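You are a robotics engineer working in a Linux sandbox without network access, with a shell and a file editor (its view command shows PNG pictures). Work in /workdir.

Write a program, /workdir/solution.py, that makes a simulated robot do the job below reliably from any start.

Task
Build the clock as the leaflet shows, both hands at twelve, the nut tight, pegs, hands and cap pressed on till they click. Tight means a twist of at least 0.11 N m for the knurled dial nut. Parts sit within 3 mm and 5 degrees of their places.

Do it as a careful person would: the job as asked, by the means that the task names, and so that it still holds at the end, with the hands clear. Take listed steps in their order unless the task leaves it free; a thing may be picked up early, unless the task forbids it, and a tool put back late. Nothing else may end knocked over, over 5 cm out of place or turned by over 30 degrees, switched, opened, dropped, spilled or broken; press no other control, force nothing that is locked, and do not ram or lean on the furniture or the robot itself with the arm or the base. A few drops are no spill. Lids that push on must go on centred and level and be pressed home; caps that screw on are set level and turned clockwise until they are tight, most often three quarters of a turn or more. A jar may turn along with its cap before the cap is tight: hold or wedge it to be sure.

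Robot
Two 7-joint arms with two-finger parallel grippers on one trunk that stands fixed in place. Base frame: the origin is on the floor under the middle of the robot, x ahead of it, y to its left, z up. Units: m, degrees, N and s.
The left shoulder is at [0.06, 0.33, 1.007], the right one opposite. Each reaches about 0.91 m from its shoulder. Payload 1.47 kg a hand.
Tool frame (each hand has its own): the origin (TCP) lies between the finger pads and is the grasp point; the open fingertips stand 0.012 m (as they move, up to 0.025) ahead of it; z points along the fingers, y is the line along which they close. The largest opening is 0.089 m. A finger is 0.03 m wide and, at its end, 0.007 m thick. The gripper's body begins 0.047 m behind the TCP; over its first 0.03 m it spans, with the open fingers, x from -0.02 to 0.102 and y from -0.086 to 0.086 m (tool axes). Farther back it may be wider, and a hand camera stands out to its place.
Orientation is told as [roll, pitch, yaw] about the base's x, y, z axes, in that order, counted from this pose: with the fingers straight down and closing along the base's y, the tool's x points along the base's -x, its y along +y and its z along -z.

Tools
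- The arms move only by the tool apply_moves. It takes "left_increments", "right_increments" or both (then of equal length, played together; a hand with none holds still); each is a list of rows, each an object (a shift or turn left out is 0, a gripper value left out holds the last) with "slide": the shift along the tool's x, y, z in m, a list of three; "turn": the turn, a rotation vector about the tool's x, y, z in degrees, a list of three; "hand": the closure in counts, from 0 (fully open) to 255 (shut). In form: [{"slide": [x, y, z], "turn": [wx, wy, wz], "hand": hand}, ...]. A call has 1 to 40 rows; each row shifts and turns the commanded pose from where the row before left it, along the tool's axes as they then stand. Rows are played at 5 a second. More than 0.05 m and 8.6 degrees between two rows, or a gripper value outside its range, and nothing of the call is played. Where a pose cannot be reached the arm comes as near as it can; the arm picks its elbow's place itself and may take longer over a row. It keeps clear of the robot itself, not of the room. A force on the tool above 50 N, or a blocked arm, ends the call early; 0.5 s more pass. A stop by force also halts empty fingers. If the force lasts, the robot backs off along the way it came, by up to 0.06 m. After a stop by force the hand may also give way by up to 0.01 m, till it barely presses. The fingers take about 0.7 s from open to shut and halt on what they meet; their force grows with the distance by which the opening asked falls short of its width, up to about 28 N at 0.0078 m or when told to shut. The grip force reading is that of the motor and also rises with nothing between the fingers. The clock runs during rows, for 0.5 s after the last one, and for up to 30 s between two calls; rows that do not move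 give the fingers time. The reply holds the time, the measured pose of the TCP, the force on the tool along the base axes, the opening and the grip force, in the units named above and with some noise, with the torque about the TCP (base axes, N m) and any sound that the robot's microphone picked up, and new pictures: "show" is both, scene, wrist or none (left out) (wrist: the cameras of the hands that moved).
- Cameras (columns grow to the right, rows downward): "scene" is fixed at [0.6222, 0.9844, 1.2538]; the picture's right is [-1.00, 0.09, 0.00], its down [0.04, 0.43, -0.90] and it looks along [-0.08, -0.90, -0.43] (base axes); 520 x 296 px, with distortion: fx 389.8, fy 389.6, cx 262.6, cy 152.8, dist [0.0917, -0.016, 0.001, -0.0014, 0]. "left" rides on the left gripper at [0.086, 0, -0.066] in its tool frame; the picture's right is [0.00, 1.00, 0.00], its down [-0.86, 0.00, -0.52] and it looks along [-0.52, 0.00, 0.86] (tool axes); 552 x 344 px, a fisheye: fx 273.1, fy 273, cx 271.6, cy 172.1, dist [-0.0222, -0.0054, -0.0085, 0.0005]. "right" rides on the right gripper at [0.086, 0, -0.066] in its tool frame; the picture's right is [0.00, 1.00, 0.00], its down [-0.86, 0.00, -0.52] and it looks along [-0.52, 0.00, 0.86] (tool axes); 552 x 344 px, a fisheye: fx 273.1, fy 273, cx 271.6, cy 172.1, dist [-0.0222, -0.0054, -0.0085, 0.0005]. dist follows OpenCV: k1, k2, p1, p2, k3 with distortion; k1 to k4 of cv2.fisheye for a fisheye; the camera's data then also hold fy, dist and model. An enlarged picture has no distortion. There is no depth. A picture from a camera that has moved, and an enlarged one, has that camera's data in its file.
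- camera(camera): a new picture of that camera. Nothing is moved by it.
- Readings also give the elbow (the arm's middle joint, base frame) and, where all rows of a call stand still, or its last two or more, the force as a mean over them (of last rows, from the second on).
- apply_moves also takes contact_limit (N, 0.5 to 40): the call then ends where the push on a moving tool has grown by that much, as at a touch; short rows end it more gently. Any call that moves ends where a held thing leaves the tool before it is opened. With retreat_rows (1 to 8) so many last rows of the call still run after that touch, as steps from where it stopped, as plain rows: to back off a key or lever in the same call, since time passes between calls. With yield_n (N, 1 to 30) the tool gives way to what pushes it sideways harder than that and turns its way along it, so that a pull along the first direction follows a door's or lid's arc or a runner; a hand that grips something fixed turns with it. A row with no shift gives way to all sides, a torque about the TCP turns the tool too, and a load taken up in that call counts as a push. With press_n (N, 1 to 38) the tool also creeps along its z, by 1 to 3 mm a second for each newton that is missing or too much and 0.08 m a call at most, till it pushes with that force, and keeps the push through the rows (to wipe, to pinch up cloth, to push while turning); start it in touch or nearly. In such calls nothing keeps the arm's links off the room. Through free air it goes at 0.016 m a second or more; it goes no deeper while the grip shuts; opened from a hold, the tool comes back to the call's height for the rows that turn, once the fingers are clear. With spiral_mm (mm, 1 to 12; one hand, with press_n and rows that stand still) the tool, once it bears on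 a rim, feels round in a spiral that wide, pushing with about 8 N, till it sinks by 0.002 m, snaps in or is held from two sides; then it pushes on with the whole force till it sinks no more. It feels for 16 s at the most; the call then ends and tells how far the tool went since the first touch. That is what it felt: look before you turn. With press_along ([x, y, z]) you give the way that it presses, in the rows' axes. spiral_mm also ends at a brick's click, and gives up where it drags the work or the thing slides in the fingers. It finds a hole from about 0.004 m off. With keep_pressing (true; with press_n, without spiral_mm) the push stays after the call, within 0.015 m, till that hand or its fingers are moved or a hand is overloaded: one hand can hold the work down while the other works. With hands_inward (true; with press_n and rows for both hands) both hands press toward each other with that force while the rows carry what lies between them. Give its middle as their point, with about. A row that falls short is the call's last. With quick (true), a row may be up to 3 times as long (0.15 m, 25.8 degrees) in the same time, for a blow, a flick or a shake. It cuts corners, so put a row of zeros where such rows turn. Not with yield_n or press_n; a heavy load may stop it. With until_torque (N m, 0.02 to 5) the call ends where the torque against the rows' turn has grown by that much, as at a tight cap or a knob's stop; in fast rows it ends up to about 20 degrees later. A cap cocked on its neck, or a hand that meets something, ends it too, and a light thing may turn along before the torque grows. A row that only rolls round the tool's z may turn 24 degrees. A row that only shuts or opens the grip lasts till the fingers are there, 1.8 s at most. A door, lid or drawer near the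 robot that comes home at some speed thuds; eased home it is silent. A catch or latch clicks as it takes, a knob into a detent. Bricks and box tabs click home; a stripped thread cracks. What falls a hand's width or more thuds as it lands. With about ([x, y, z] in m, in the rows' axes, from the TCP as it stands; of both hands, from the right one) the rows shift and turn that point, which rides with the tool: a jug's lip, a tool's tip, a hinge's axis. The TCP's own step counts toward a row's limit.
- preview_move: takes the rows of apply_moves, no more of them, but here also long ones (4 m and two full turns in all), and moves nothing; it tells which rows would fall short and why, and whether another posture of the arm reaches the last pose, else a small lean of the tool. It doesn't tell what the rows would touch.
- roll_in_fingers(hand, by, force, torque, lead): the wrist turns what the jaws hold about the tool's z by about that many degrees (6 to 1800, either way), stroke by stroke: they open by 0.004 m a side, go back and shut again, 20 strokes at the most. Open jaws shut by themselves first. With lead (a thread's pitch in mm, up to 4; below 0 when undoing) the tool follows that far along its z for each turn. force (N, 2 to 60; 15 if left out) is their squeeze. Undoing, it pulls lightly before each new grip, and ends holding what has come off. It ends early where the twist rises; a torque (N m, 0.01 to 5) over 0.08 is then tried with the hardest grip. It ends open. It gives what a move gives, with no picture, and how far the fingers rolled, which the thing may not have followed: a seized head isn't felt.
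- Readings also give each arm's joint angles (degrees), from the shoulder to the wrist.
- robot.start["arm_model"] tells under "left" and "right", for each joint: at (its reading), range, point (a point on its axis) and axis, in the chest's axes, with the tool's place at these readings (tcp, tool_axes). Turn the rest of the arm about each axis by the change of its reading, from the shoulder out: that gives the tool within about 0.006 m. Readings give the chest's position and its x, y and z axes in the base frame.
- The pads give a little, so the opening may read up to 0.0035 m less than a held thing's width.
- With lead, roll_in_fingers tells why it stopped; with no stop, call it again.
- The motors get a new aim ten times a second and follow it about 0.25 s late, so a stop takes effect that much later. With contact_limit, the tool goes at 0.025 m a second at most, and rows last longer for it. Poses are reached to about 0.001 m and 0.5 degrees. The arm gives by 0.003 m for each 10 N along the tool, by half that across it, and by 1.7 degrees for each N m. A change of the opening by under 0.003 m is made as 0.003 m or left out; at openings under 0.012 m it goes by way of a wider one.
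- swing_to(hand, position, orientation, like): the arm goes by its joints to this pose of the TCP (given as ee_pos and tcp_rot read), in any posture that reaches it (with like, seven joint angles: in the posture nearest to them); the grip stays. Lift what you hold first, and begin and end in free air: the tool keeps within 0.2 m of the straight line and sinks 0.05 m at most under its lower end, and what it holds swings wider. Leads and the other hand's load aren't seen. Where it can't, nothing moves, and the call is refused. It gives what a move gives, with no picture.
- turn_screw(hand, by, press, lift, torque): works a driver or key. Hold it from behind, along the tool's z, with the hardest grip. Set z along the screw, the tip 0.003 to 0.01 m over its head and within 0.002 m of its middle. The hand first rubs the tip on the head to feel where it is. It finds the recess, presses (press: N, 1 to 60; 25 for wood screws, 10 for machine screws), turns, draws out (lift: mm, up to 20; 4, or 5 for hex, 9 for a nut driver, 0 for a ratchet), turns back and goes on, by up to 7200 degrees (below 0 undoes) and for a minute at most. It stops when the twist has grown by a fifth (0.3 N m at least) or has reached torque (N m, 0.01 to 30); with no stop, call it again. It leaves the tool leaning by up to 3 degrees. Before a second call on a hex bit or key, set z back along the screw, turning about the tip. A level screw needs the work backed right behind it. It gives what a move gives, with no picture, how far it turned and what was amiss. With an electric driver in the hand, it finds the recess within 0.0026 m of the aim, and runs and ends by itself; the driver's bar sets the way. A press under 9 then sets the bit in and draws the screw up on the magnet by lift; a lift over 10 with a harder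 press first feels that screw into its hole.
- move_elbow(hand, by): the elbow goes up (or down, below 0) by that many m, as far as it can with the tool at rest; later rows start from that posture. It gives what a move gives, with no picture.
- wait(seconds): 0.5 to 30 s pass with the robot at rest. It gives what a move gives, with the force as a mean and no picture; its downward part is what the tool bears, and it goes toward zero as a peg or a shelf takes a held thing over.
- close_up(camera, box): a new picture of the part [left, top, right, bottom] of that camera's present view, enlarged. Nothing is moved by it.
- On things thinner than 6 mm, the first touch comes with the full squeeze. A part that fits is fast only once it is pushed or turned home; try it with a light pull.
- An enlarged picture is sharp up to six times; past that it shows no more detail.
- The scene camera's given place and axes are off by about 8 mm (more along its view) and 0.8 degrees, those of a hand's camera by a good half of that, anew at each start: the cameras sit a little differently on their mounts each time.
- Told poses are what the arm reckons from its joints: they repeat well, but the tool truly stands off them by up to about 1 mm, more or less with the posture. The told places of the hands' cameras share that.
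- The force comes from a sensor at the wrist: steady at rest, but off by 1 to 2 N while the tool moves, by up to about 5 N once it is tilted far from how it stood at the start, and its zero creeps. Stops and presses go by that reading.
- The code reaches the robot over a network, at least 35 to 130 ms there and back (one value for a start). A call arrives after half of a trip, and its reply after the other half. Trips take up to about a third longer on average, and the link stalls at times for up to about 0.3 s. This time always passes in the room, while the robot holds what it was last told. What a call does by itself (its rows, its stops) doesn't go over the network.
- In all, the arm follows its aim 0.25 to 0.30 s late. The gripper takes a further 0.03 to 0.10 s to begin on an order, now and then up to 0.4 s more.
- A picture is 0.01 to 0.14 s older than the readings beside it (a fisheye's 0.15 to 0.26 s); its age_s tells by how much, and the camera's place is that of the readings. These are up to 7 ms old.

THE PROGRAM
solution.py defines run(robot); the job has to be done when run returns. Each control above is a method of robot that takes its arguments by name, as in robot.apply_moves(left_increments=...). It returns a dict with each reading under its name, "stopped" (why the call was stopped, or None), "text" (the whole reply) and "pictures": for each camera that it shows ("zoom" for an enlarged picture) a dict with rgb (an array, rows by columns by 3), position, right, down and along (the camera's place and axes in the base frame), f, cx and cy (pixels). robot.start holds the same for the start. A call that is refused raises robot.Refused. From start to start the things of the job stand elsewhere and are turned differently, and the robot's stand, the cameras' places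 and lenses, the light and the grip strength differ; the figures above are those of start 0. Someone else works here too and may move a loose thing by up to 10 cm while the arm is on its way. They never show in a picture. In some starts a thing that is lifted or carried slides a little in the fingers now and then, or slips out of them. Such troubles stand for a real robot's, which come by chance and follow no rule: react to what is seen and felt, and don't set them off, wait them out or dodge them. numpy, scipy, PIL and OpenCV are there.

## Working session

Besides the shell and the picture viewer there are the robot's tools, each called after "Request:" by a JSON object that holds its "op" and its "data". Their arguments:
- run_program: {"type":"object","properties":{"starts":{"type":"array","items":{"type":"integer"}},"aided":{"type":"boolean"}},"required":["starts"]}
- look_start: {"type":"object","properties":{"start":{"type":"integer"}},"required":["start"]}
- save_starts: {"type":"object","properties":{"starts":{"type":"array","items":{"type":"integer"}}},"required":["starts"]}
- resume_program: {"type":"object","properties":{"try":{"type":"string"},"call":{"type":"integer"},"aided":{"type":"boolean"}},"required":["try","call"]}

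Start 0 reads:
time: 0.0
left_ee_pos: [0.3775, 0.1041, 1.0663]
left_tcp_rot: [0.1, 0.0, 0.0]
left_force: [0.0, 0.0, 0.0]
left_moment: [0.0, 0.0, 0.0]
left_opening: 0.0888
left_grasp_force: 0.0
left_joint angles: [50.0, -17.8, -12.3, 118.3, -3.9, 79.1, -141.1]
left_elbow: [0.0429, 0.3681, 1.3021]
right_ee_pos: [0.392, -0.2465, 1.0847]
right_tcp_rot: [0.0, 0.0, 0.0]
right_force: [0.0, 0.0, 0.0]
right_moment: [0.0, 0.0, 0.0]
right_opening: 0.0888
right_grasp_force: 0.1
right_joint angles: [63.9, -34.7, -35.6, 121.8, -19.4, 87.7, -145.8]
right_elbow: [0.029, -0.462, 1.2722]
chest position: [0.0, -0.0, 1.0072]
chest axes: [[1.0, -0.0002, 0.0], [0.0002, 1.0, 0.0], [0.0, 0.0, 1.0]]
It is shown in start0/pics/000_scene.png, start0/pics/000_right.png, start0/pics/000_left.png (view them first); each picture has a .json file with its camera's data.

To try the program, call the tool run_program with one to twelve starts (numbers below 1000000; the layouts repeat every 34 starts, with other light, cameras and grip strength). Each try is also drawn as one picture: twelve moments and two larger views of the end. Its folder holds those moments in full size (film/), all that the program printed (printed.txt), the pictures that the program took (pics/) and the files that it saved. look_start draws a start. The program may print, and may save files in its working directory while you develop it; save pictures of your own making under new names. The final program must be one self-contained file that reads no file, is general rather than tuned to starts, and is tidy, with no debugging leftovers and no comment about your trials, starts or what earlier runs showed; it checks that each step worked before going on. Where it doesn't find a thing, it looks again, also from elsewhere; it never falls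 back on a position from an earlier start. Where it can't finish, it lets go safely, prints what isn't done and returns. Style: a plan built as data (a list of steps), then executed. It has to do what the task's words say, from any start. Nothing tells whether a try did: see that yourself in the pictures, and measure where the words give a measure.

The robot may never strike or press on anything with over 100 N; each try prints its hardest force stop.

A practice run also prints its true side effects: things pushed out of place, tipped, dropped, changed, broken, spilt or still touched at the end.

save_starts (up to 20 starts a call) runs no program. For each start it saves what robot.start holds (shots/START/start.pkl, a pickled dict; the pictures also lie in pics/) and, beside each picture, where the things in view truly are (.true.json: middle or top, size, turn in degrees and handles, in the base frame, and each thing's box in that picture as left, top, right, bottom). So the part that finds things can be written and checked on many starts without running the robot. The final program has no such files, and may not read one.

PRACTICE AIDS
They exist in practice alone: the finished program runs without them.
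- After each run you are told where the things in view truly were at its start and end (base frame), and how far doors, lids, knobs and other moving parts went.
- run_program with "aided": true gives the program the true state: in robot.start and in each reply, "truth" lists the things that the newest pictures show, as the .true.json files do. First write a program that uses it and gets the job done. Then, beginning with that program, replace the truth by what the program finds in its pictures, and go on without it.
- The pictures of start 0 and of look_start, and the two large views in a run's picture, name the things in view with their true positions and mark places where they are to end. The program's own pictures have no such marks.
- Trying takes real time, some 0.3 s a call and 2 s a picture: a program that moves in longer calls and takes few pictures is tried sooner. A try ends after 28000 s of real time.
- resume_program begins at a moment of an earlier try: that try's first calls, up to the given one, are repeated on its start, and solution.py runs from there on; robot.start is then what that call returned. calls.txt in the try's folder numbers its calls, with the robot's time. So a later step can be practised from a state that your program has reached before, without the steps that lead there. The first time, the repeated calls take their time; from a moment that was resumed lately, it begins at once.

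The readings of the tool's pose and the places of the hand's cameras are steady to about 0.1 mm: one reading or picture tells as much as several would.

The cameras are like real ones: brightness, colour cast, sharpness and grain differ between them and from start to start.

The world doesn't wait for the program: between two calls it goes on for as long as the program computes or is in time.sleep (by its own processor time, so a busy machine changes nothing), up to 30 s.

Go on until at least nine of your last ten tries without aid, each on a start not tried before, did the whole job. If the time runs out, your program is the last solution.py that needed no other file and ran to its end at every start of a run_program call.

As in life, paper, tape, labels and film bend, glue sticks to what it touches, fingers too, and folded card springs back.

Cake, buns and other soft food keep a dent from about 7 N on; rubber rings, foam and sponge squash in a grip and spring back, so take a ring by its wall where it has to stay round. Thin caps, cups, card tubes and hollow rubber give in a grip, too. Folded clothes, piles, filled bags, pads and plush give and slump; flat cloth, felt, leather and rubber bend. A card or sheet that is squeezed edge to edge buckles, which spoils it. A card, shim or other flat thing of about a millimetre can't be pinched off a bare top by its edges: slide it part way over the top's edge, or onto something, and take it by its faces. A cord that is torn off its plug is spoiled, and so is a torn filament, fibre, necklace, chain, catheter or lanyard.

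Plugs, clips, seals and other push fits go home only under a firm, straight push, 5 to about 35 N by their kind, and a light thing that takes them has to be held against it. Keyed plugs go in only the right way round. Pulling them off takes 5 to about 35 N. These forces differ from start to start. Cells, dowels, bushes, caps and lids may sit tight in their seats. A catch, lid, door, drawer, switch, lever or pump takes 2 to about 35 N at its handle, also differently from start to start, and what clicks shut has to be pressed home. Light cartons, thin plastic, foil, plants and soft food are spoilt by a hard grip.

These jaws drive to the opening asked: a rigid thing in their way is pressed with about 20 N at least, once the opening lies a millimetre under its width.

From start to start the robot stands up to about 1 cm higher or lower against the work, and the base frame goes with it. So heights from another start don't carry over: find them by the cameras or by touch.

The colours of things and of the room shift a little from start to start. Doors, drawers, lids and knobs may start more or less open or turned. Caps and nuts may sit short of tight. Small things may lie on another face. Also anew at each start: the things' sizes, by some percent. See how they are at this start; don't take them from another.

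```bash
cd /workdir; ls -laR . | head -50; cat start0/pics/*.json; nproc; free -g; python3 -c "import sys, numpy, scipy, cv2, PIL; print(sys.version, numpy.__version__, scipy.__version__, cv2.__version__, PIL.__version__)"
```

```text
.:
total 16
drwxr-xr-x  4 agent agent 4096 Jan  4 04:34 .
drwxr-xr-x 22 root  root  4096 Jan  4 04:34 ..
drwxr-xr-x  2 agent agent 4096 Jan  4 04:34 pics
drwxr-xr-x  3 agent agent 4096 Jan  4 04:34 start0

./pics:
total 8
drwxr-xr-x 2 agent agent 4096 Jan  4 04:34 .
drwxr-xr-x 4 agent agent 4096 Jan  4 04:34 ..

./start0:
total 12
drwxr-xr-x 3 agent agent 4096 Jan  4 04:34 .
drwxr-xr-x 4 agent agent 4096 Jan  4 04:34 ..
drwxr-xr-x 2 agent agent 4096 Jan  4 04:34 pics

./start0/pics:
total 816
drwxr-xr-x 2 agent agent   4096 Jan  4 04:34 .
drwxr-xr-x 3 agent agent   4096 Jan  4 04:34 ..
-rw-r--r-- 1 agent agent    273 Jan  1  1970 000_left.json
-rw-r--r-- 1 agent agent 289527 Jan  1  1970 000_left.png
-rw-r--r-- 1 agent agent    271 Jan  1  1970 000_right.json
-rw-r--r-- 1 agent agent 278248 Jan  1  1970 000_right.png
-rw-r--r-- 1 agent agent    274 Jan  1  1970 000_scene.json
-rw-r--r-- 1 agent agent 244644 Jan  1  1970 000_scene.png
{"position": [0.2927, 0.1059, 1.1321], "right": [0.0009, 1.0, 0.0015], "down": [0.8559, -0.0016, 0.5171], "along": [0.5171, 0.0009, -0.8559], "f": 273.1, "cx": 271.6, "cy": 172.1, "fy": 273.0, "dist": [-0.0222, -0.0054, -0.0085, 0.0005], "model": "fisheye", "age_s": 0.174}{"position": [0.3037, -0.2468, 1.1506], "right": [0.0005, 1.0, 0.0002], "down": [0.856, -0.0006, 0.517], "along": [0.517, -0.0002, -0.856], "f": 273.1, "cx": 271.6, "cy": 172.1, "fy": 273.0, "dist": [-0.0222, -0.0054, -0.0085, 0.0005], "model": "fisheye", "age_s": 0.183}{"position": [0.6222, 0.9844, 1.2538], "right": [-0.996, 0.0894, 0.0], "down":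 [0.0387, 0.4309, -0.9015], "along": [-0.0806, -0.8979, -0.4327], "f": 389.8, "cx": 262.6, "cy": 152.8, "fy": 389.6, "dist": [0.0917, -0.016, 0.001, -0.0014, 0], "model": "radial", "age_s": 0.055}2
               total        used        free      shared  buff/cache   available
Mem:               3           0           3           0           0           3
Swap:              0           0           0
3.13.15 (main, Aug  5 2026, 12:25:43) [GCC 15.3.0] 2.3.5 1.16.1 4.12.0 12.3.0
```

View /workdir/start0/pics/000_scene.png

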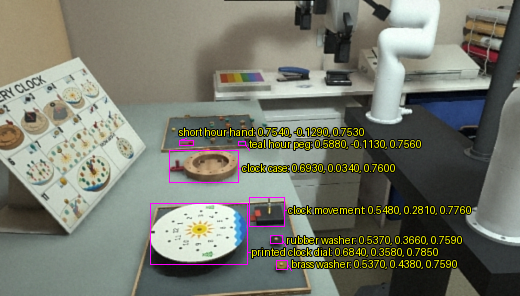

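View /workdir/start0/pics/000_right.png

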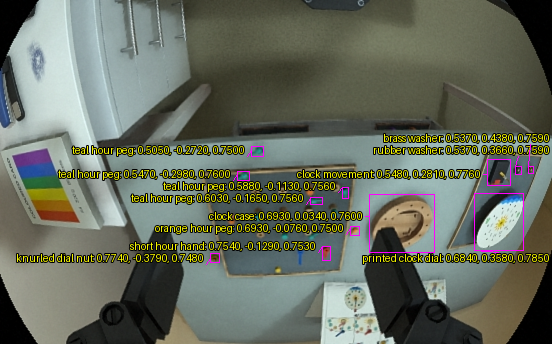

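View /workdir/start0/pics/000_left.png

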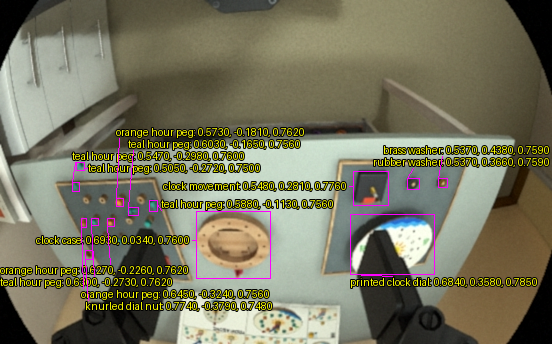

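Request:
{"op": "save_starts", "data": {"starts": [0,1,2,3,4,5,6,7,8,9,10,11,12,13,14,15,16,17,18,19]}}

```text
shots/0: start.pkl, pics/000_scene.true.json, pics/000_right.true.json, pics/000_left.true.json
shots/1: start.pkl, pics/000_scene.true.json, pics/000_right.true.json, pics/000_left.true.json
shots/2: start.pkl, pics/000_scene.true.json, pics/000_right.true.json, pics/000_left.true.json
shots/3: start.pkl, pics/000_scene.true.json, pics/000_right.true.json, pics/000_left.true.json
shots/4: start.pkl, pics/000_scene.true.json, pics/000_right.true.json, pics/000_left.true.json
shots/5: start.pkl, pics/000_scene.true.json, pics/000_right.true.json, pics/000_left.true.json
shots/6: start.pkl, pics/000_scene.true.json, pics/000_right.true.json, pics/000_left.true.json
shots/7: start.pkl, pics/000_scene.true.json, pics/000_right.true.json, pics/000_left.true.json
shots/8: start.pkl, pics/000_scene.true.json, pics/000_right.true.json, pics/000_left.true.json
shots/9: start.pkl, pics/000_scene.true.json, pics/000_right.true.json, pics/000_left.true.json
shots/10: start.pkl, pics/000_scene.true.json, pics/000_right.true.json, pics/000_left.true.json
shots/11: start.pkl, pics/000_scene.true.json, pics/000_right.true.json, pics/000_left.true.json
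shots/12: start.pkl, pics/000_scene.true.json, pics/000_right.true.json, pics/000_left.true.json
shots/13: start.pkl, pics/000_scene.true.json, pics/000_right.true.json, pics/000_left.true.json
shots/14: start.pkl, pics/000_scene.true.json, pics/000_right.true.json, pics/000_left.true.json
shots/15: start.pkl, pics/000_scene.true.json, pics/000_right.true.json, pics/000_left.true.json
shots/16: start.pkl, pics/000_scene.true.json, pics/000_right.true.json, pics/000_left.true.json
shots/17: start.pkl, pics/000_scene.true.json, pics/000_right.true.json, pics/000_left.true.json
shots/18: start.pkl, pics/000_scene.true.json, pics/000_right.true.json, pics/000_left.true.json
shots/19: start.pkl, pics/000_scene.true.json, pics/000_right.true.json, pics/000_left.true.json
```

Request:
{"op": "look_start", "data": {"start": 1}}

```text
time: 0.0
left_ee_pos: [0.458, 0.0669, 1.0339]
left_tcp_rot: [0.0, 0.0, 0.0]
left_force: [0.0, 0.0, 0.0]
left_moment: [0.0, 0.0, 0.0]
left_opening: 0.0888
left_grasp_force: 0.0
left_joint angles: [24.8, -0.4, 8.6, 106.4, 0.1, 74.0, -146.6]
left_elbow: [0.102, 0.3019, 1.3]
right_ee_pos: [0.4458, -0.2572, 0.9891]
right_tcp_rot: [0.0, 0.0, 0.0]
right_force: [0.0, 0.0, 0.0]
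right_moment: [0.0, 0.0, 0.0]
right_opening: 0.0888
right_grasp_force: 0.1
right_joint angles: [88.7, -42.2, -62.0, 126.8, -37.2, 79.0, -137.4]
right_elbow: [0.102, -0.5101, 1.241]
chest position: [0.0, 0.0, 1.0069]
chest axes: [[1.0, -0.0004, 0.0], [0.0004, 1.0, 0.0], [0.0, 0.0, 1.0]]
pictures: runs/002_start1/pics/000_scene.png, runs/002_start1/pics/000_right.png, runs/002_start1/pics/000_left.png
```

```bash
cd /workdir; ls . shots/0 shots/0/pics runs/*; cat shots/0/pics/000_right.true.json; echo; cat shots/0/pics/000_left.true.json; echo; cat shots/0/pics/000_scene.true.json; python3 -c "
import pickle
d=pickle.load(open('shots/0/start.pkl','rb'))
for k,v in d.items():
    if k!='pictures': print(k,v)
for k,v in d['pictures'].items():
    print(k,{a:(b if a!='rgb' else b.shape) for a,b in v.items()})
"
```

```text
.:
pics
runs
shots
start0

runs/002_start1:
pics

shots/0:
pics
start.pkl

shots/0/pics:
000_left.json
000_left.png
000_left.true.json
000_right.json
000_right.png
000_right.true.json
000_scene.json
000_scene.png
000_scene.true.json
{"time_s": 0.0, "things": [{"name": "clock case", "centre": [0.693, 0.034, 0.76], "size": [0.144, 0.181, 0.032], "yaw": -89.0, "tilt": 0, "foot_top_z": [0.744, 0.776], "box": [369, 194, 434, 252]}, {"name": "clock movement", "centre": [0.548, 0.281, 0.776], "size": [0.053, 0.07, 0.053], "yaw": -90.0, "tilt": 0, "foot_top_z": [0.75, 0.802], "box": [487, 159, 510, 185]}, {"name": "printed clock dial", "centre": [0.684, 0.358, 0.785], "size": [0.179, 0.18, 0.004], "yaw": -90.0, "tilt": 0, "foot_top_z": [0.783, 0.787], "box": [474, 193, 523, 250]}, {"name": "rubber washer", "centre": [0.537, 0.366, 0.759], "size": [0.025, 0.023, 0.002], "yaw": -90.0, "tilt": 0, "foot_top_z": [0.758, 0.76], "box": [515, 166, 521, 174]}, {"name": "brass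 washer", "centre": [0.537, 0.438, 0.759], "size": [0.021, 0.02, 0.002], "yaw": -90.0, "tilt": 0, "foot_top_z": [0.758, 0.76], "box": [528, 166, 533, 173]}, {"name": "teal hour peg", "centre": [0.505, -0.272, 0.75], "size": [0.012, 0.012, 0.022], "yaw": -152.0, "tilt": 90, "foot_top_z": [0.743, 0.757], "box": [251, 146, 263, 156]}, {"name": "teal hour peg", "centre": [0.547, -0.298, 0.76], "size": [0.012, 0.012, 0.022], "yaw": -145.0, "tilt": 90, "foot_top_z": [0.753, 0.768], "box": [237, 171, 249, 180]}, {"name": "orange hour peg", "centre": [0.627, -0.226, 0.762], "size": [0.012, 0.012, 0.022], "yaw": -87.0, "tilt": 0, "foot_top_z": [0.752, 0.773]}, {"name": "teal hour peg", "centre": [0.588, -0.113, 0.756], "size": [0.012, 0.012, 0.022], "yaw": -77.0, "tilt": 90, "foot_top_z": [0.747, 0.764], "box": [342, 187, 348, 198]}, {"name": "orange hour peg", "centre": [0.693, -0.076, 0.75], "size": [0.012, 0.012, 0.022], "yaw": -32.0, "tilt": 90, "foot_top_z": [0.744, 0.756], "box": [350, 226, 359, 235]}, {"name": "teal hour peg", "centre": [0.603, -0.165, 0.756], "size": [0.012, 0.012, 0.022], "yaw": -175.0, "tilt": 90, "foot_top_z": [0.748, 0.763], "box": [310, 197, 322, 204]}, {"name": "teal hour peg", "centre": [0.63, -0.273, 0.762], "size": [0.012, 0.012, 0.022], "yaw": -87.0, "tilt": 0, "foot_top_z": [0.752, 0.773]}, {"name": "orange hour peg", "centre": [0.645, -0.324, 0.756], "size": [0.012, 0.012, 0.022], "yaw": -108.0, "tilt": 90, "foot_top_z": [0.748, 0.763]}, {"name": "orange hour peg", "centre": [0.573, -0.181, 0.762], "size": [0.012, 0.012, 0.022], "yaw": -87.0, "tilt": 0, "foot_top_z": [0.752, 0.773]}, {"name": "knurled dial nut", "centre": [0.774, -0.379, 0.748], "size": [0.02, 0.019, 0.008], "yaw": 60.0, "tilt": 0, "foot_top_z": [0.744, 0.752], "box": [210, 253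, 219, 262]}, {"name": "short hour hand", "centre": [0.754, -0.129, 0.753], "size": [0.016, 0.042, 0.008], "yaw": -87.0, "tilt": 0, "foot_top_z": [0.75, 0.757], "box": [322, 246, 330, 260]}]}
{"time_s": 0.0, "things": [{"name": "clock case", "centre": [0.693, 0.034, 0.76], "size": [0.144, 0.181, 0.032], "yaw": -89.0, "tilt": 0, "foot_top_z": [0.744, 0.776], "box": [196, 211, 270, 278]}, {"name": "clock movement", "centre": [0.548, 0.281, 0.776], "size": [0.053, 0.07, 0.053], "yaw": -90.0, "tilt": 0, "foot_top_z": [0.75, 0.802], "box": [353, 171, 388, 205]}, {"name": "printed clock dial", "centre": [0.684, 0.358, 0.785], "size": [0.179, 0.18, 0.004], "yaw": -90.0, "tilt": 0, "foot_top_z": [0.783, 0.787], "box": [350, 214, 434, 274]}, {"name": "rubber washer", "centre": [0.537, 0.366, 0.759], "size": [0.025, 0.023, 0.002], "yaw": -90.0, "tilt": 0, "foot_top_z": [0.758, 0.76], "box": [407, 178, 419, 189]}, {"name": "brass washer", "centre": [0.537, 0.438, 0.759], "size": [0.021, 0.02, 0.002], "yaw": -90.0, "tilt": 0, "foot_top_z": [0.758, 0.76], "box": [438, 178, 447, 187]}, {"name": "teal hour peg", "centre": [0.505, -0.272, 0.75], "size": [0.012, 0.012, 0.022], "yaw": -152.0, "tilt": 90, "foot_top_z": [0.743, 0.757], "box": [76, 162, 84, 170]}, {"name": "teal hour peg", "centre": [0.547, -0.298, 0.76], "size": [0.012, 0.012, 0.022], "yaw": -145.0, "tilt": 90, "foot_top_z": [0.753, 0.768], "box": [72, 182, 79, 191]}, {"name": "orange hour peg", "centre": [0.627, -0.226, 0.762], "size": [0.012, 0.012, 0.022], "yaw": -87.0, "tilt": 0, "foot_top_z": [0.752, 0.773], "box": [107, 218, 114, 226]}, {"name": "teal hour peg", "centre": [0.588, -0.113, 0.756], "size": [0.012, 0.012, 0.022], "yaw": -77.0, "tilt": 90, "foot_top_z": [0.747, 0.764], "box": [149, 200, 157, 211]}, {"name":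 "orange hour peg", "centre": [0.693, -0.076, 0.75], "size": [0.012, 0.012, 0.022], "yaw": -32.0, "tilt": 90, "foot_top_z": [0.744, 0.756]}, {"name": "teal hour peg", "centre": [0.603, -0.165, 0.756], "size": [0.012, 0.012, 0.022], "yaw": -175.0, "tilt": 90, "foot_top_z": [0.748, 0.763], "box": [128, 207, 138, 215]}, {"name": "teal hour peg", "centre": [0.63, -0.273, 0.762], "size": [0.012, 0.012, 0.022], "yaw": -87.0, "tilt": 0, "foot_top_z": [0.752, 0.773], "box": [91, 218, 98, 225]}, {"name": "orange hour peg", "centre": [0.645, -0.324, 0.756], "size": [0.012, 0.012, 0.022], "yaw": -108.0, "tilt": 90, "foot_top_z": [0.748, 0.763], "box": [81, 218, 86, 227]}, {"name": "orange hour peg", "centre": [0.573, -0.181, 0.762], "size": [0.012, 0.012, 0.022], "yaw": -87.0, "tilt": 0, "foot_top_z": [0.752, 0.773], "box": [116, 198, 123, 206]}, {"name": "knurled dial nut", "centre": [0.774, -0.379, 0.748], "size": [0.02, 0.019, 0.008], "yaw": 60.0, "tilt": 0, "foot_top_z": [0.744, 0.752], "box": [85, 250, 92, 259]}, {"name": "short hour hand", "centre": [0.754, -0.129, 0.753], "size": [0.016, 0.042, 0.008], "yaw": -87.0, "tilt": 0, "foot_top_z": [0.75, 0.757]}]}
{"time_s": 0.0, "things": [{"name": "clock case", "centre": [0.693, 0.034, 0.76], "size": [0.144, 0.181, 0.032], "yaw": -89.0, "tilt": 0, "foot_top_z": [0.744, 0.776], "box": [169, 150, 238, 182]}, {"name": "clock movement", "centre": [0.548, 0.281, 0.776], "size": [0.053, 0.07, 0.053], "yaw": -90.0, "tilt": 0, "foot_top_z": [0.75, 0.802], "box": [249, 197, 284, 226]}, {"name": "printed clock dial", "centre": [0.684, 0.358, 0.785], "size": [0.179, 0.18, 0.004], "yaw": -90.0, "tilt": 0, "foot_top_z": [0.783, 0.787], "box": [150, 203, 247, 264]}, {"name": "rubber washer", "centre": [0.537, 0.366, 0.759], "size": [0.025, 0.023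, 0.002], "yaw": -90.0, "tilt": 0, "foot_top_z": [0.758, 0.76], "box": [270, 235, 282, 243]}, {"name": "brass washer", "centre": [0.537, 0.438, 0.759], "size": [0.021, 0.02, 0.002], "yaw": -90.0, "tilt": 0, "foot_top_z": [0.758, 0.76], "box": [276, 260, 287, 269]}, {"name": "teal hour peg", "centre": [0.505, -0.272, 0.75], "size": [0.012, 0.012, 0.022], "yaw": -152.0, "tilt": 90, "foot_top_z": [0.743, 0.757]}, {"name": "teal hour peg", "centre": [0.547, -0.298, 0.76], "size": [0.012, 0.012, 0.022], "yaw": -145.0, "tilt": 90, "foot_top_z": [0.753, 0.768]}, {"name": "orange hour peg", "centre": [0.627, -0.226, 0.762], "size": [0.012, 0.012, 0.022], "yaw": -87.0, "tilt": 0, "foot_top_z": [0.752, 0.773]}, {"name": "teal hour peg", "centre": [0.588, -0.113, 0.756], "size": [0.012, 0.012, 0.022], "yaw": -77.0, "tilt": 90, "foot_top_z": [0.747, 0.764], "box": [238, 141, 245, 145]}, {"name": "orange hour peg", "centre": [0.693, -0.076, 0.75], "size": [0.012, 0.012, 0.022], "yaw": -32.0, "tilt": 90, "foot_top_z": [0.744, 0.756]}, {"name": "teal hour peg", "centre": [0.603, -0.165, 0.756], "size": [0.012, 0.012, 0.022], "yaw": -175.0, "tilt": 90, "foot_top_z": [0.748, 0.763]}, {"name": "teal hour peg", "centre": [0.63, -0.273, 0.762], "size": [0.012, 0.012, 0.022], "yaw": -87.0, "tilt": 0, "foot_top_z": [0.752, 0.773]}, {"name": "orange hour peg", "centre": [0.645, -0.324, 0.756], "size": [0.012, 0.012, 0.022], "yaw": -108.0, "tilt": 90, "foot_top_z": [0.748, 0.763]}, {"name": "orange hour peg", "centre": [0.573, -0.181, 0.762], "size": [0.012, 0.012, 0.022], "yaw": -87.0, "tilt": 0, "foot_top_z": [0.752, 0.773]}, {"name": "knurled dial nut", "centre": [0.774, -0.379, 0.748], "size": [0.02, 0.019, 0.008], "yaw": 60.0, "tilt": 0, "foot_top_z": [0.744, 0.752]}, {"name": "short hour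 hand", "centre": [0.754, -0.129, 0.753], "size": [0.016, 0.042, 0.008], "yaw": -87.0, "tilt": 0, "foot_top_z": [0.75, 0.757], "box": [179, 140, 193, 145]}]}stopped None
text time: 0.0
left_ee_pos: [0.3775, 0.1041, 1.0663]
left_tcp_rot: [0.1, 0.0, 0.0]
left_force: [0.0, 0.0, 0.0]
left_moment: [0.0, 0.0, 0.0]
left_opening: 0.0888
left_grasp_force: 0.0
left_joint angles: [50.0, -17.8, -12.3, 118.3, -3.9, 79.1, -141.1]
left_elbow: [0.0429, 0.3681, 1.3021]
right_ee_pos: [0.392, -0.2465, 1.0847]
right_tcp_rot: [0.0, 0.0, 0.0]
right_force: [0.0, 0.0, 0.0]
right_moment: [0.0, 0.0, 0.0]
right_opening: 0.0888
right_grasp_force: 0.1
right_joint angles: [63.9, -34.7, -35.6, 121.8, -19.4, 87.7, -145.8]
right_elbow: [0.029, -0.462, 1.2722]
chest position: [0.0, -0.0, 1.0072]
chest axes: [[1.0, -0.0002, 0.0], [0.0002, 1.0, 0.0], [0.0, 0.0, 1.0]]
time 0.0
left_ee_pos [0.3775, 0.1041, 1.0663]
left_tcp_rot [0.1, 0.0, 0.0]
left_force [0.0, 0.0, 0.0]
left_moment [0.0, 0.0, 0.0]
left_opening 0.0888
left_grasp_force 0.0
left_joint angles [50.0, -17.8, -12.3, 118.3, -3.9, 79.1, -141.1]
left_elbow [0.0429, 0.3681, 1.3021]
right_ee_pos [0.392, -0.2465, 1.0847]
right_tcp_rot [0.0, 0.0, 0.0]
right_force [0.0, 0.0, 0.0]
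right_moment [0.0, 0.0, 0.0]
right_opening 0.0888
right_grasp_force 0.1
right_joint angles [63.9, -34.7, -35.6, 121.8, -19.4, 87.7, -145.8]
right_elbow [0.029, -0.462, 1.2722]
chest position [0.0, -0.0, 1.0072]
chest axes [[1.0, -0.0002, 0.0], [0.0002, 1.0, 0.0], [0.0, 0.0, 1.0]]
arm_model {'left': {'at': [50.01, -17.8, -12.35, 118.32, -3.87, 79.14, -141.07], 'range': [[-175.0, 175.0], [-116.0, 118.0], [-175.0, 175.0], [-3.0, 181.0], [-175.0, 175.0], [-95.0, 178.0], [-175.0, 175.0]], 'point': [[0.06, 0.33, 0.0], [0.06, 0.33, 0.0], [0.0024, 0.3986, 0.279], [0.0424, 0.3684, 0.2947], [0.3186, 0.1518, 0.3059], [0.3186, 0.1518, 0.3059], [0.3777, 0.1041, 0.2089]], 'axis': [[0.0, 0.0, -1.0], [0.7662, 0.6426, 0.0], [0.1964, -0.2342, -0.9521], [0.6176, 0.7838, -0.0654], [-0.7636, 0.6175, 0.1888], [0.6289, 0.7775, 0.0009], [-0.0002, -0.0009, 1.0]], 'slides': [False, False, False, False, False, False, False], 'tcp': [0.3777, 0.1042, 0.0591], 'tool_axes': [[-1.0, 0.0006, -0.0002], [0.0006, 1.0, 0.0009], [0.0002, 0.0009, -1.0]]}, 'right': {'at': [63.85, -34.71, -35.56, 121.83, -19.37, 87.71, -145.75], 'range': [[-175.0, 175.0], [-116.0, 118.0], [-175.0, 175.0], [-3.0, 181.0], [-175.0, 175.0], [-95.0, 178.0], [-175.0, 175.0]], 'point': [[0.06, -0.33, 0.0], [0.06, -0.33, 0.0], [-0.0135, -0.4798, 0.2409], [0.0294, -0.4617, 0.2652], [0.3292, -0.2888, 0.3245], [0.3292, -0.2888, 0.3245], [0.3921, -0.2461, 0.2275]], 'axis': [[0.0, 0.0, 1.0], [-0.8977, 0.4407, 0.0], [-0.2509, -0.5111, 0.8221], [-0.5196, 0.7877, 0.3311], [0.8263, 0.5619, -0.0401], [-0.5623, 0.8269, -0.0003], [0.0, -0.0003, -1.0]], 'slides': [False, False, False, False, False, False, False], 'tcp': [0.3921, -0.2462, 0.0777], 'tool_axes': [[-1.0, 0.0005, 0.0], [0.0005, 1.0, -0.0003], [0.0, -0.0003, -1.0]]}}
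scene {'position': array([0.6222, 0.9844, 1.2538]), 'right': array([-0.996 ,  0.0894,  0.    ]), 'down': array([ 0.0387,  0.4309, -0.9015]), 'along': array([-0.0806, -0.8979, -0.4327]), 'f': 389.8, 'cx': 262.6, 'cy': 152.8, 'fy': 389.6, 'dist': array([ 0.0917, -0.016 ,  0.001 , -0.0014,  0.    ]), 'model': 'radial', 'age_s': 0.055, 'rgb': (296, 520, 3)}
right {'position': array([ 0.3037, -0.2468,  1.1506]), 'right': array([5.e-04, 1.e+00, 2.e-04]), 'down': array([ 8.56e-01, -6.00e-04,  5.17e-01]), 'along': array([ 5.17e-01, -2.00e-04, -8.56e-01]), 'f': 273.1, 'cx': 271.6, 'cy': 172.1, 'fy': 273.0, 'dist': array([-0.0222, -0.0054, -0.0085,  0.0005]), 'model': 'fisheye', 'age_s': 0.183, 'rgb': (344, 552, 3)}
left {'position': array([0.2927, 0.1059, 1.1321]), 'right': array([9.0e-04, 1.0e+00, 1.5e-03]), 'down': array([ 0.8559, -0.0016,  0.5171]), 'along': array([ 0.5171,  0.0009, -0.8559]), 'f': 273.1, 'cx': 271.6, 'cy': 172.1, 'fy': 273.0, 'dist': array([-0.0222, -0.0054, -0.0085,  0.0005]), 'model': 'fisheye', 'age_s': 0.174, 'rgb': (344, 552, 3)}
```

View /workdir/runs/002_start1/pics/000_scene.png

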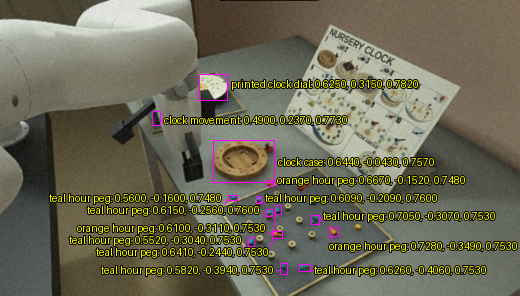

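```bash
cd /workdir; mkdir -p dev v; cat > dev/mont.py <<'EOF'
import pickle, sys, numpy as np, cv2
cam=sys.argv[1]; ids=[int(a) for a in sys.argv[3:]]
ims=[]
for i in ids:
    d=pickle.load(open(f'shots/{i}/start.pkl','rb'))
    im=d['pictures'][cam]['rgb'][:,:,::-1].copy()
    cv2.putText(im,str(i),(5,25),0,0.8,(0,255,255),2)
    ims.append(im)
h=max(i.shape[0] for i in ims); w=max(i.shape[1] for i in ims)
ims=[cv2.copyMakeBorder(i,0,h-i.shape[0],0,w-i.shape[1],0) for i in ims]
n=3
while len(ims)%n: ims.append(ims[0]*0)
cv2.imwrite(sys.argv[2],np.vstack([np.hstack(ims[i:i+n]) for i in range(0,len(ims),n)]))
EOF
python3 dev/mont.py scene v/m1.png 0 1 2 3 4 5 6 7 8 9 10 11; python3 dev/mont.py right v/m2.png 0 1 2 3 4 5 6 7 8 9 10 11
cat > dev/truth.py <<'EOF'
import json,sys,glob
def truth(i):
    out={}
    for c in ('scene','left','right'):
        for t in json.load(open(f'/workdir/shots/{i}/pics/000_{c}.true.json'))['things']:
            out[(t['name'],tuple(t['centre']))]=t
    return list(out.values())
if __name__=='__main__':
    for i in sys.argv[1:]:
        print('== start',i)
        for t in sorted(truth(i),key=lambda t:t['name']):
            print('  ',t['name'],t['centre'],t['size'],t['yaw'],t['tilt'],t['foot_top_z'],{k:v for k,v in t.items() if k not in('name','centre','size','yaw','tilt','foot_top_z','box')})
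EOF
python3 dev/truth.py 0 1 2 3 4 5
```

```text
== start 0
   brass washer [0.537, 0.438, 0.759] [0.021, 0.02, 0.002] -90.0 0 [0.758, 0.76] {}
   clock case [0.693, 0.034, 0.76] [0.144, 0.181, 0.032] -89.0 0 [0.744, 0.776] {}
   clock movement [0.548, 0.281, 0.776] [0.053, 0.07, 0.053] -90.0 0 [0.75, 0.802] {}
   knurled dial nut [0.774, -0.379, 0.748] [0.02, 0.019, 0.008] 60.0 0 [0.744, 0.752] {}
   orange hour peg [0.627, -0.226, 0.762] [0.012, 0.012, 0.022] -87.0 0 [0.752, 0.773] {}
   orange hour peg [0.693, -0.076, 0.75] [0.012, 0.012, 0.022] -32.0 90 [0.744, 0.756] {}
   orange hour peg [0.645, -0.324, 0.756] [0.012, 0.012, 0.022] -108.0 90 [0.748, 0.763] {}
   orange hour peg [0.573, -0.181, 0.762] [0.012, 0.012, 0.022] -87.0 0 [0.752, 0.773] {}
   printed clock dial [0.684, 0.358, 0.785] [0.179, 0.18, 0.004] -90.0 0 [0.783, 0.787] {}
   rubber washer [0.537, 0.366, 0.759] [0.025, 0.023, 0.002] -90.0 0 [0.758, 0.76] {}
   short hour hand [0.754, -0.129, 0.753] [0.016, 0.042, 0.008] -87.0 0 [0.75, 0.757] {}
   teal hour peg [0.505, -0.272, 0.75] [0.012, 0.012, 0.022] -152.0 90 [0.743, 0.757] {}
   teal hour peg [0.547, -0.298, 0.76] [0.012, 0.012, 0.022] -145.0 90 [0.753, 0.768] {}
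   teal hour peg [0.588, -0.113, 0.756] [0.012, 0.012, 0.022] -77.0 90 [0.747, 0.764] {}
   teal hour peg [0.603, -0.165, 0.756] [0.012, 0.012, 0.022] -175.0 90 [0.748, 0.763] {}
   teal hour peg [0.63, -0.273, 0.762] [0.012, 0.012, 0.022] -87.0 0 [0.752, 0.773] {}
== start 1
   brass washer [0.476, 0.393, 0.756] [0.021, 0.02, 0.002] -89.0 0 [0.756, 0.757] {}
   clock case [0.644, -0.043, 0.757] [0.144, 0.18, 0.032] -79.0 0 [0.741, 0.774] {}
   clock movement [0.49, 0.237, 0.773] [0.053, 0.07, 0.053] -89.0 0 [0.747, 0.8] {}
   orange hour peg [0.61, -0.311, 0.753] [0.012, 0.012, 0.022] 50.0 90 [0.746, 0.76] {}
   orange hour peg [0.667, -0.152, 0.748] [0.012, 0.012, 0.022] 39.0 90 [0.741, 0.754] {}
   orange hour peg [0.728, -0.349, 0.753] [0.012, 0.012, 0.022] 3.0 90 [0.746, 0.76] {}
   printed clock dial [0.625, 0.315, 0.782] [0.179, 0.179, 0.004] -89.0 0 [0.78, 0.784] {}
   rubber washer [0.478, 0.322, 0.757] [0.025, 0.023, 0.002] -89.0 0 [0.756, 0.757] {}
   teal hour peg [0.552, -0.304, 0.753] [0.012, 0.012, 0.022] -37.0 90 [0.746, 0.76] {}
   teal hour peg [0.582, -0.394, 0.753] [0.012, 0.012, 0.022] 147.0 90 [0.746, 0.76] {}
   teal hour peg [0.609, -0.209, 0.76] [0.012, 0.012, 0.022] -83.0 0 [0.749, 0.771] {}
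   teal hour peg [0.56, -0.16, 0.748] [0.012, 0.012, 0.022] 130.0 90 [0.741, 0.754] {}
   teal hour peg [0.615, -0.256, 0.76] [0.012, 0.012, 0.022] -83.0 0 [0.749, 0.771] {}
   teal hour peg [0.626, -0.406, 0.753] [0.012, 0.012, 0.022] -97.0 90 [0.746, 0.76] {}
   teal hour peg [0.641, -0.244, 0.753] [0.012, 0.012, 0.022] -12.0 90 [0.746, 0.76] {}
   teal hour peg [0.705, -0.307, 0.753] [0.012, 0.012, 0.022] 117.0 90 [0.746, 0.76] {}
== start 2
   brass washer [0.462, 0.527, 0.76] [0.023, 0.022, 0.002] -85.0 0 [0.759, 0.76] {}
   clock case [0.649, 0.151, 0.761] [0.157, 0.197, 0.035] -83.0 0 [0.743, 0.778] {}
   clock movement [0.489, 0.358, 0.778] [0.058, 0.076, 0.057] -85.0 0 [0.749, 0.807] {}
   orange hour peg [0.605, -0.151, 0.763] [0.013, 0.013, 0.024] -83.0 0 [0.751, 0.775] {}
   orange hour peg [0.649, -0.007, 0.757] [0.013, 0.013, 0.024] -26.0 95 [0.747, 0.767] {}
   orange hour peg [0.668, -0.223, 0.756] [0.013, 0.013, 0.024] -29.0 90 [0.748, 0.764] {}
   printed clock dial [0.629, 0.455, 0.788] [0.195, 0.196, 0.004] -85.0 0 [0.786, 0.79] {}
   rubber washer [0.469, 0.45, 0.76] [0.027, 0.026, 0.002] -85.0 0 [0.759, 0.761] {}
   teal hour peg [0.572, -0.168, 0.756] [0.013, 0.013, 0.024] 84.0 90 [0.748, 0.764] {}
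   teal hour peg [0.54, -0.227, 0.756] [0.013, 0.013, 0.024] 20.0 90 [0.748, 0.764] {}
   teal hour peg [0.581, -0.026, 0.756] [0.013, 0.013, 0.024] -44.0 90 [0.747, 0.765] {}
   teal hour peg [0.481, 0.007, 0.75] [0.013, 0.013, 0.024] 163.0 90 [0.743, 0.757] {}
   teal hour peg [0.593, -0.089, 0.756] [0.013, 0.013, 0.024] -31.0 90 [0.748, 0.764] {}
   teal hour peg [0.62, -0.23, 0.756] [0.013, 0.013, 0.024] -21.0 90 [0.748, 0.764] {}
   teal hour peg [0.655, -0.093, 0.763] [0.013, 0.013, 0.024] -83.0 0 [0.751, 0.775] {}
   teal hour peg [0.645, -0.152, 0.756] [0.013, 0.013, 0.024] -14.0 90 [0.749, 0.763] {}
== start 3
   brass washer [0.656, 0.318, 0.765] [0.021, 0.02, 0.002] -92.0 0 [0.764, 0.765] {}
   clock case [0.73, -0.094, 0.766] [0.145, 0.182, 0.032] -98.0 0 [0.75, 0.782] {}
   clock movement [0.661, 0.161, 0.782] [0.053, 0.071, 0.053] -92.0 0 [0.755, 0.808] {}
   orange hour peg [0.605, -0.359, 0.768] [0.012, 0.012, 0.022] -95.0 0 [0.757, 0.779] {}
   orange hour peg [0.687, -0.273, 0.761] [0.012, 0.012, 0.022] 9.0 90 [0.754, 0.769] {}
   orange hour peg [0.698, -0.435, 0.761] [0.012, 0.012, 0.022] 22.0 90 [0.754, 0.769] {}
   printed clock dial [0.801, 0.232, 0.791] [0.18, 0.181, 0.004] -92.0 0 [0.789, 0.792] {}
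   rubber washer [0.653, 0.247, 0.765] [0.025, 0.024, 0.002] -92.0 0 [0.764, 0.766] {}
   teal hour peg [0.553, -0.354, 0.768] [0.012, 0.012, 0.022] -95.0 0 [0.757, 0.779] {}
   teal hour peg [0.56, -0.417, 0.761] [0.012, 0.012, 0.022] -159.0 90 [0.754, 0.769] {}
   teal hour peg [0.638, -0.258, 0.761] [0.012, 0.012, 0.022] 49.0 90 [0.754, 0.769] {}
   teal hour peg [0.597, -0.236, 0.762] [0.012, 0.012, 0.022] -43.0 93 [0.753, 0.77] {}
   teal hour peg [0.609, -0.311, 0.768] [0.012, 0.012, 0.022] -95.0 0 [0.757, 0.779] {}
   teal hour peg [0.628, -0.393, 0.761] [0.012, 0.012, 0.022] -58.0 90 [0.754, 0.769] {}
   teal hour peg [0.661, -0.316, 0.768] [0.012, 0.012, 0.022] -95.0 0 [0.757, 0.779] {}
   teal hour peg [0.657, -0.364, 0.768] [0.012, 0.012, 0.022] -95.0 0 [0.757, 0.779] {}
== start 4
   brass washer [0.632, 0.331, 0.764] [0.022, 0.021, 0.002] -90.0 0 [0.763, 0.765] {}
   clock case [0.75, -0.084, 0.765] [0.152, 0.19, 0.034] -95.0 0 [0.748, 0.782] {}
   clock movement [0.644, 0.166, 0.782] [0.056, 0.074, 0.055] -90.0 0 [0.754, 0.81] {}
   orange hour peg [0.632, -0.337, 0.761] [0.013, 0.013, 0.023] -74.0 90 [0.753, 0.768] {}
   orange hour peg [0.677, -0.259, 0.761] [0.013, 0.013, 0.023] -33.0 90 [0.753, 0.768] {}
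   orange hour peg [0.681, -0.431, 0.761] [0.013, 0.013, 0.023] 10.0 90 [0.753, 0.768] {}
   printed clock dial [0.787, 0.247, 0.791] [0.189, 0.19, 0.004] -90.0 0 [0.789, 0.793] {}
   rubber washer [0.632, 0.256, 0.764] [0.026, 0.025, 0.002] -90.0 0 [0.763, 0.765] {}
   teal hour peg [0.582, -0.356, 0.768] [0.013, 0.013, 0.023] -95.0 0 [0.756, 0.779] {}
   teal hour peg [0.582, -0.384, 0.761] [0.013, 0.013, 0.023] -22.0 90 [0.753, 0.768] {}
   teal hour peg [0.631, -0.208, 0.755] [0.013, 0.013, 0.023] 9.0 90 [0.748, 0.761] {}
   teal hour peg [0.573, -0.188, 0.755] [0.013, 0.013, 0.023] -51.0 90 [0.747, 0.762] {}
   teal hour peg [0.665, -0.285, 0.761] [0.013, 0.013, 0.023] -39.0 90 [0.753, 0.768] {}
   teal hour peg [0.609, -0.399, 0.761] [0.013, 0.013, 0.023] -73.0 90 [0.753, 0.768] {}
   teal hour peg [0.718, -0.302, 0.761] [0.013, 0.013, 0.023] -104.0 90 [0.753, 0.768] {}
   teal hour peg [0.691, -0.365, 0.768] [0.013, 0.013, 0.023] -95.0 0 [0.756, 0.779] {}
== start 5
   brass washer [0.568, 0.348, 0.759] [0.022, 0.021, 0.002] -90.0 0 [0.758, 0.76] {}
   clock case [0.66, -0.092, 0.76] [0.151, 0.189, 0.034] -91.0 0 [0.743, 0.777] {}
   clock movement [0.58, 0.184, 0.777] [0.056, 0.073, 0.055] -90.0 0 [0.749, 0.804] {}
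   orange hour peg [0.608, -0.329, 0.763] [0.013, 0.013, 0.023] -91.0 0 [0.751, 0.774] {}
   orange hour peg [0.665, -0.231, 0.763] [0.013, 0.013, 0.023] -91.0 0 [0.751, 0.774] {}
   orange hour peg [0.633, -0.36, 0.756] [0.013, 0.013, 0.023] 19.0 90 [0.749, 0.762] {}
   printed clock dial [0.723, 0.264, 0.786] [0.188, 0.188, 0.004] -90.0 0 [0.784, 0.788] {}
   rubber washer [0.569, 0.274, 0.759] [0.026, 0.025, 0.002] -90.0 0 [0.758, 0.76] {}
   teal hour peg [0.481, -0.321, 0.75] [0.013, 0.013, 0.023] 129.0 90 [0.743, 0.756] {}
   teal hour peg [0.552, -0.377, 0.763] [0.013, 0.013, 0.023] -91.0 0 [0.751, 0.774] {}
   teal hour peg [0.61, -0.23, 0.763] [0.013, 0.013, 0.023] -91.0 0 [0.751, 0.774] {}
   teal hour peg [0.547, -0.196, 0.757] [0.013, 0.013, 0.023] -69.0 95 [0.749, 0.764] {}
   teal hour peg [0.609, -0.279, 0.763] [0.013, 0.013, 0.023] -91.0 0 [0.751, 0.774] {}
   teal hour peg [0.582, -0.37, 0.756] [0.013, 0.013, 0.023] -159.0 90 [0.749, 0.762] {}
   teal hour peg [0.642, -0.29, 0.756] [0.013, 0.013, 0.023] -35.0 90 [0.749, 0.762] {}
   teal hour peg [0.662, -0.33, 0.763] [0.013, 0.013, 0.023] -91.0 0 [0.751, 0.774] {}
```

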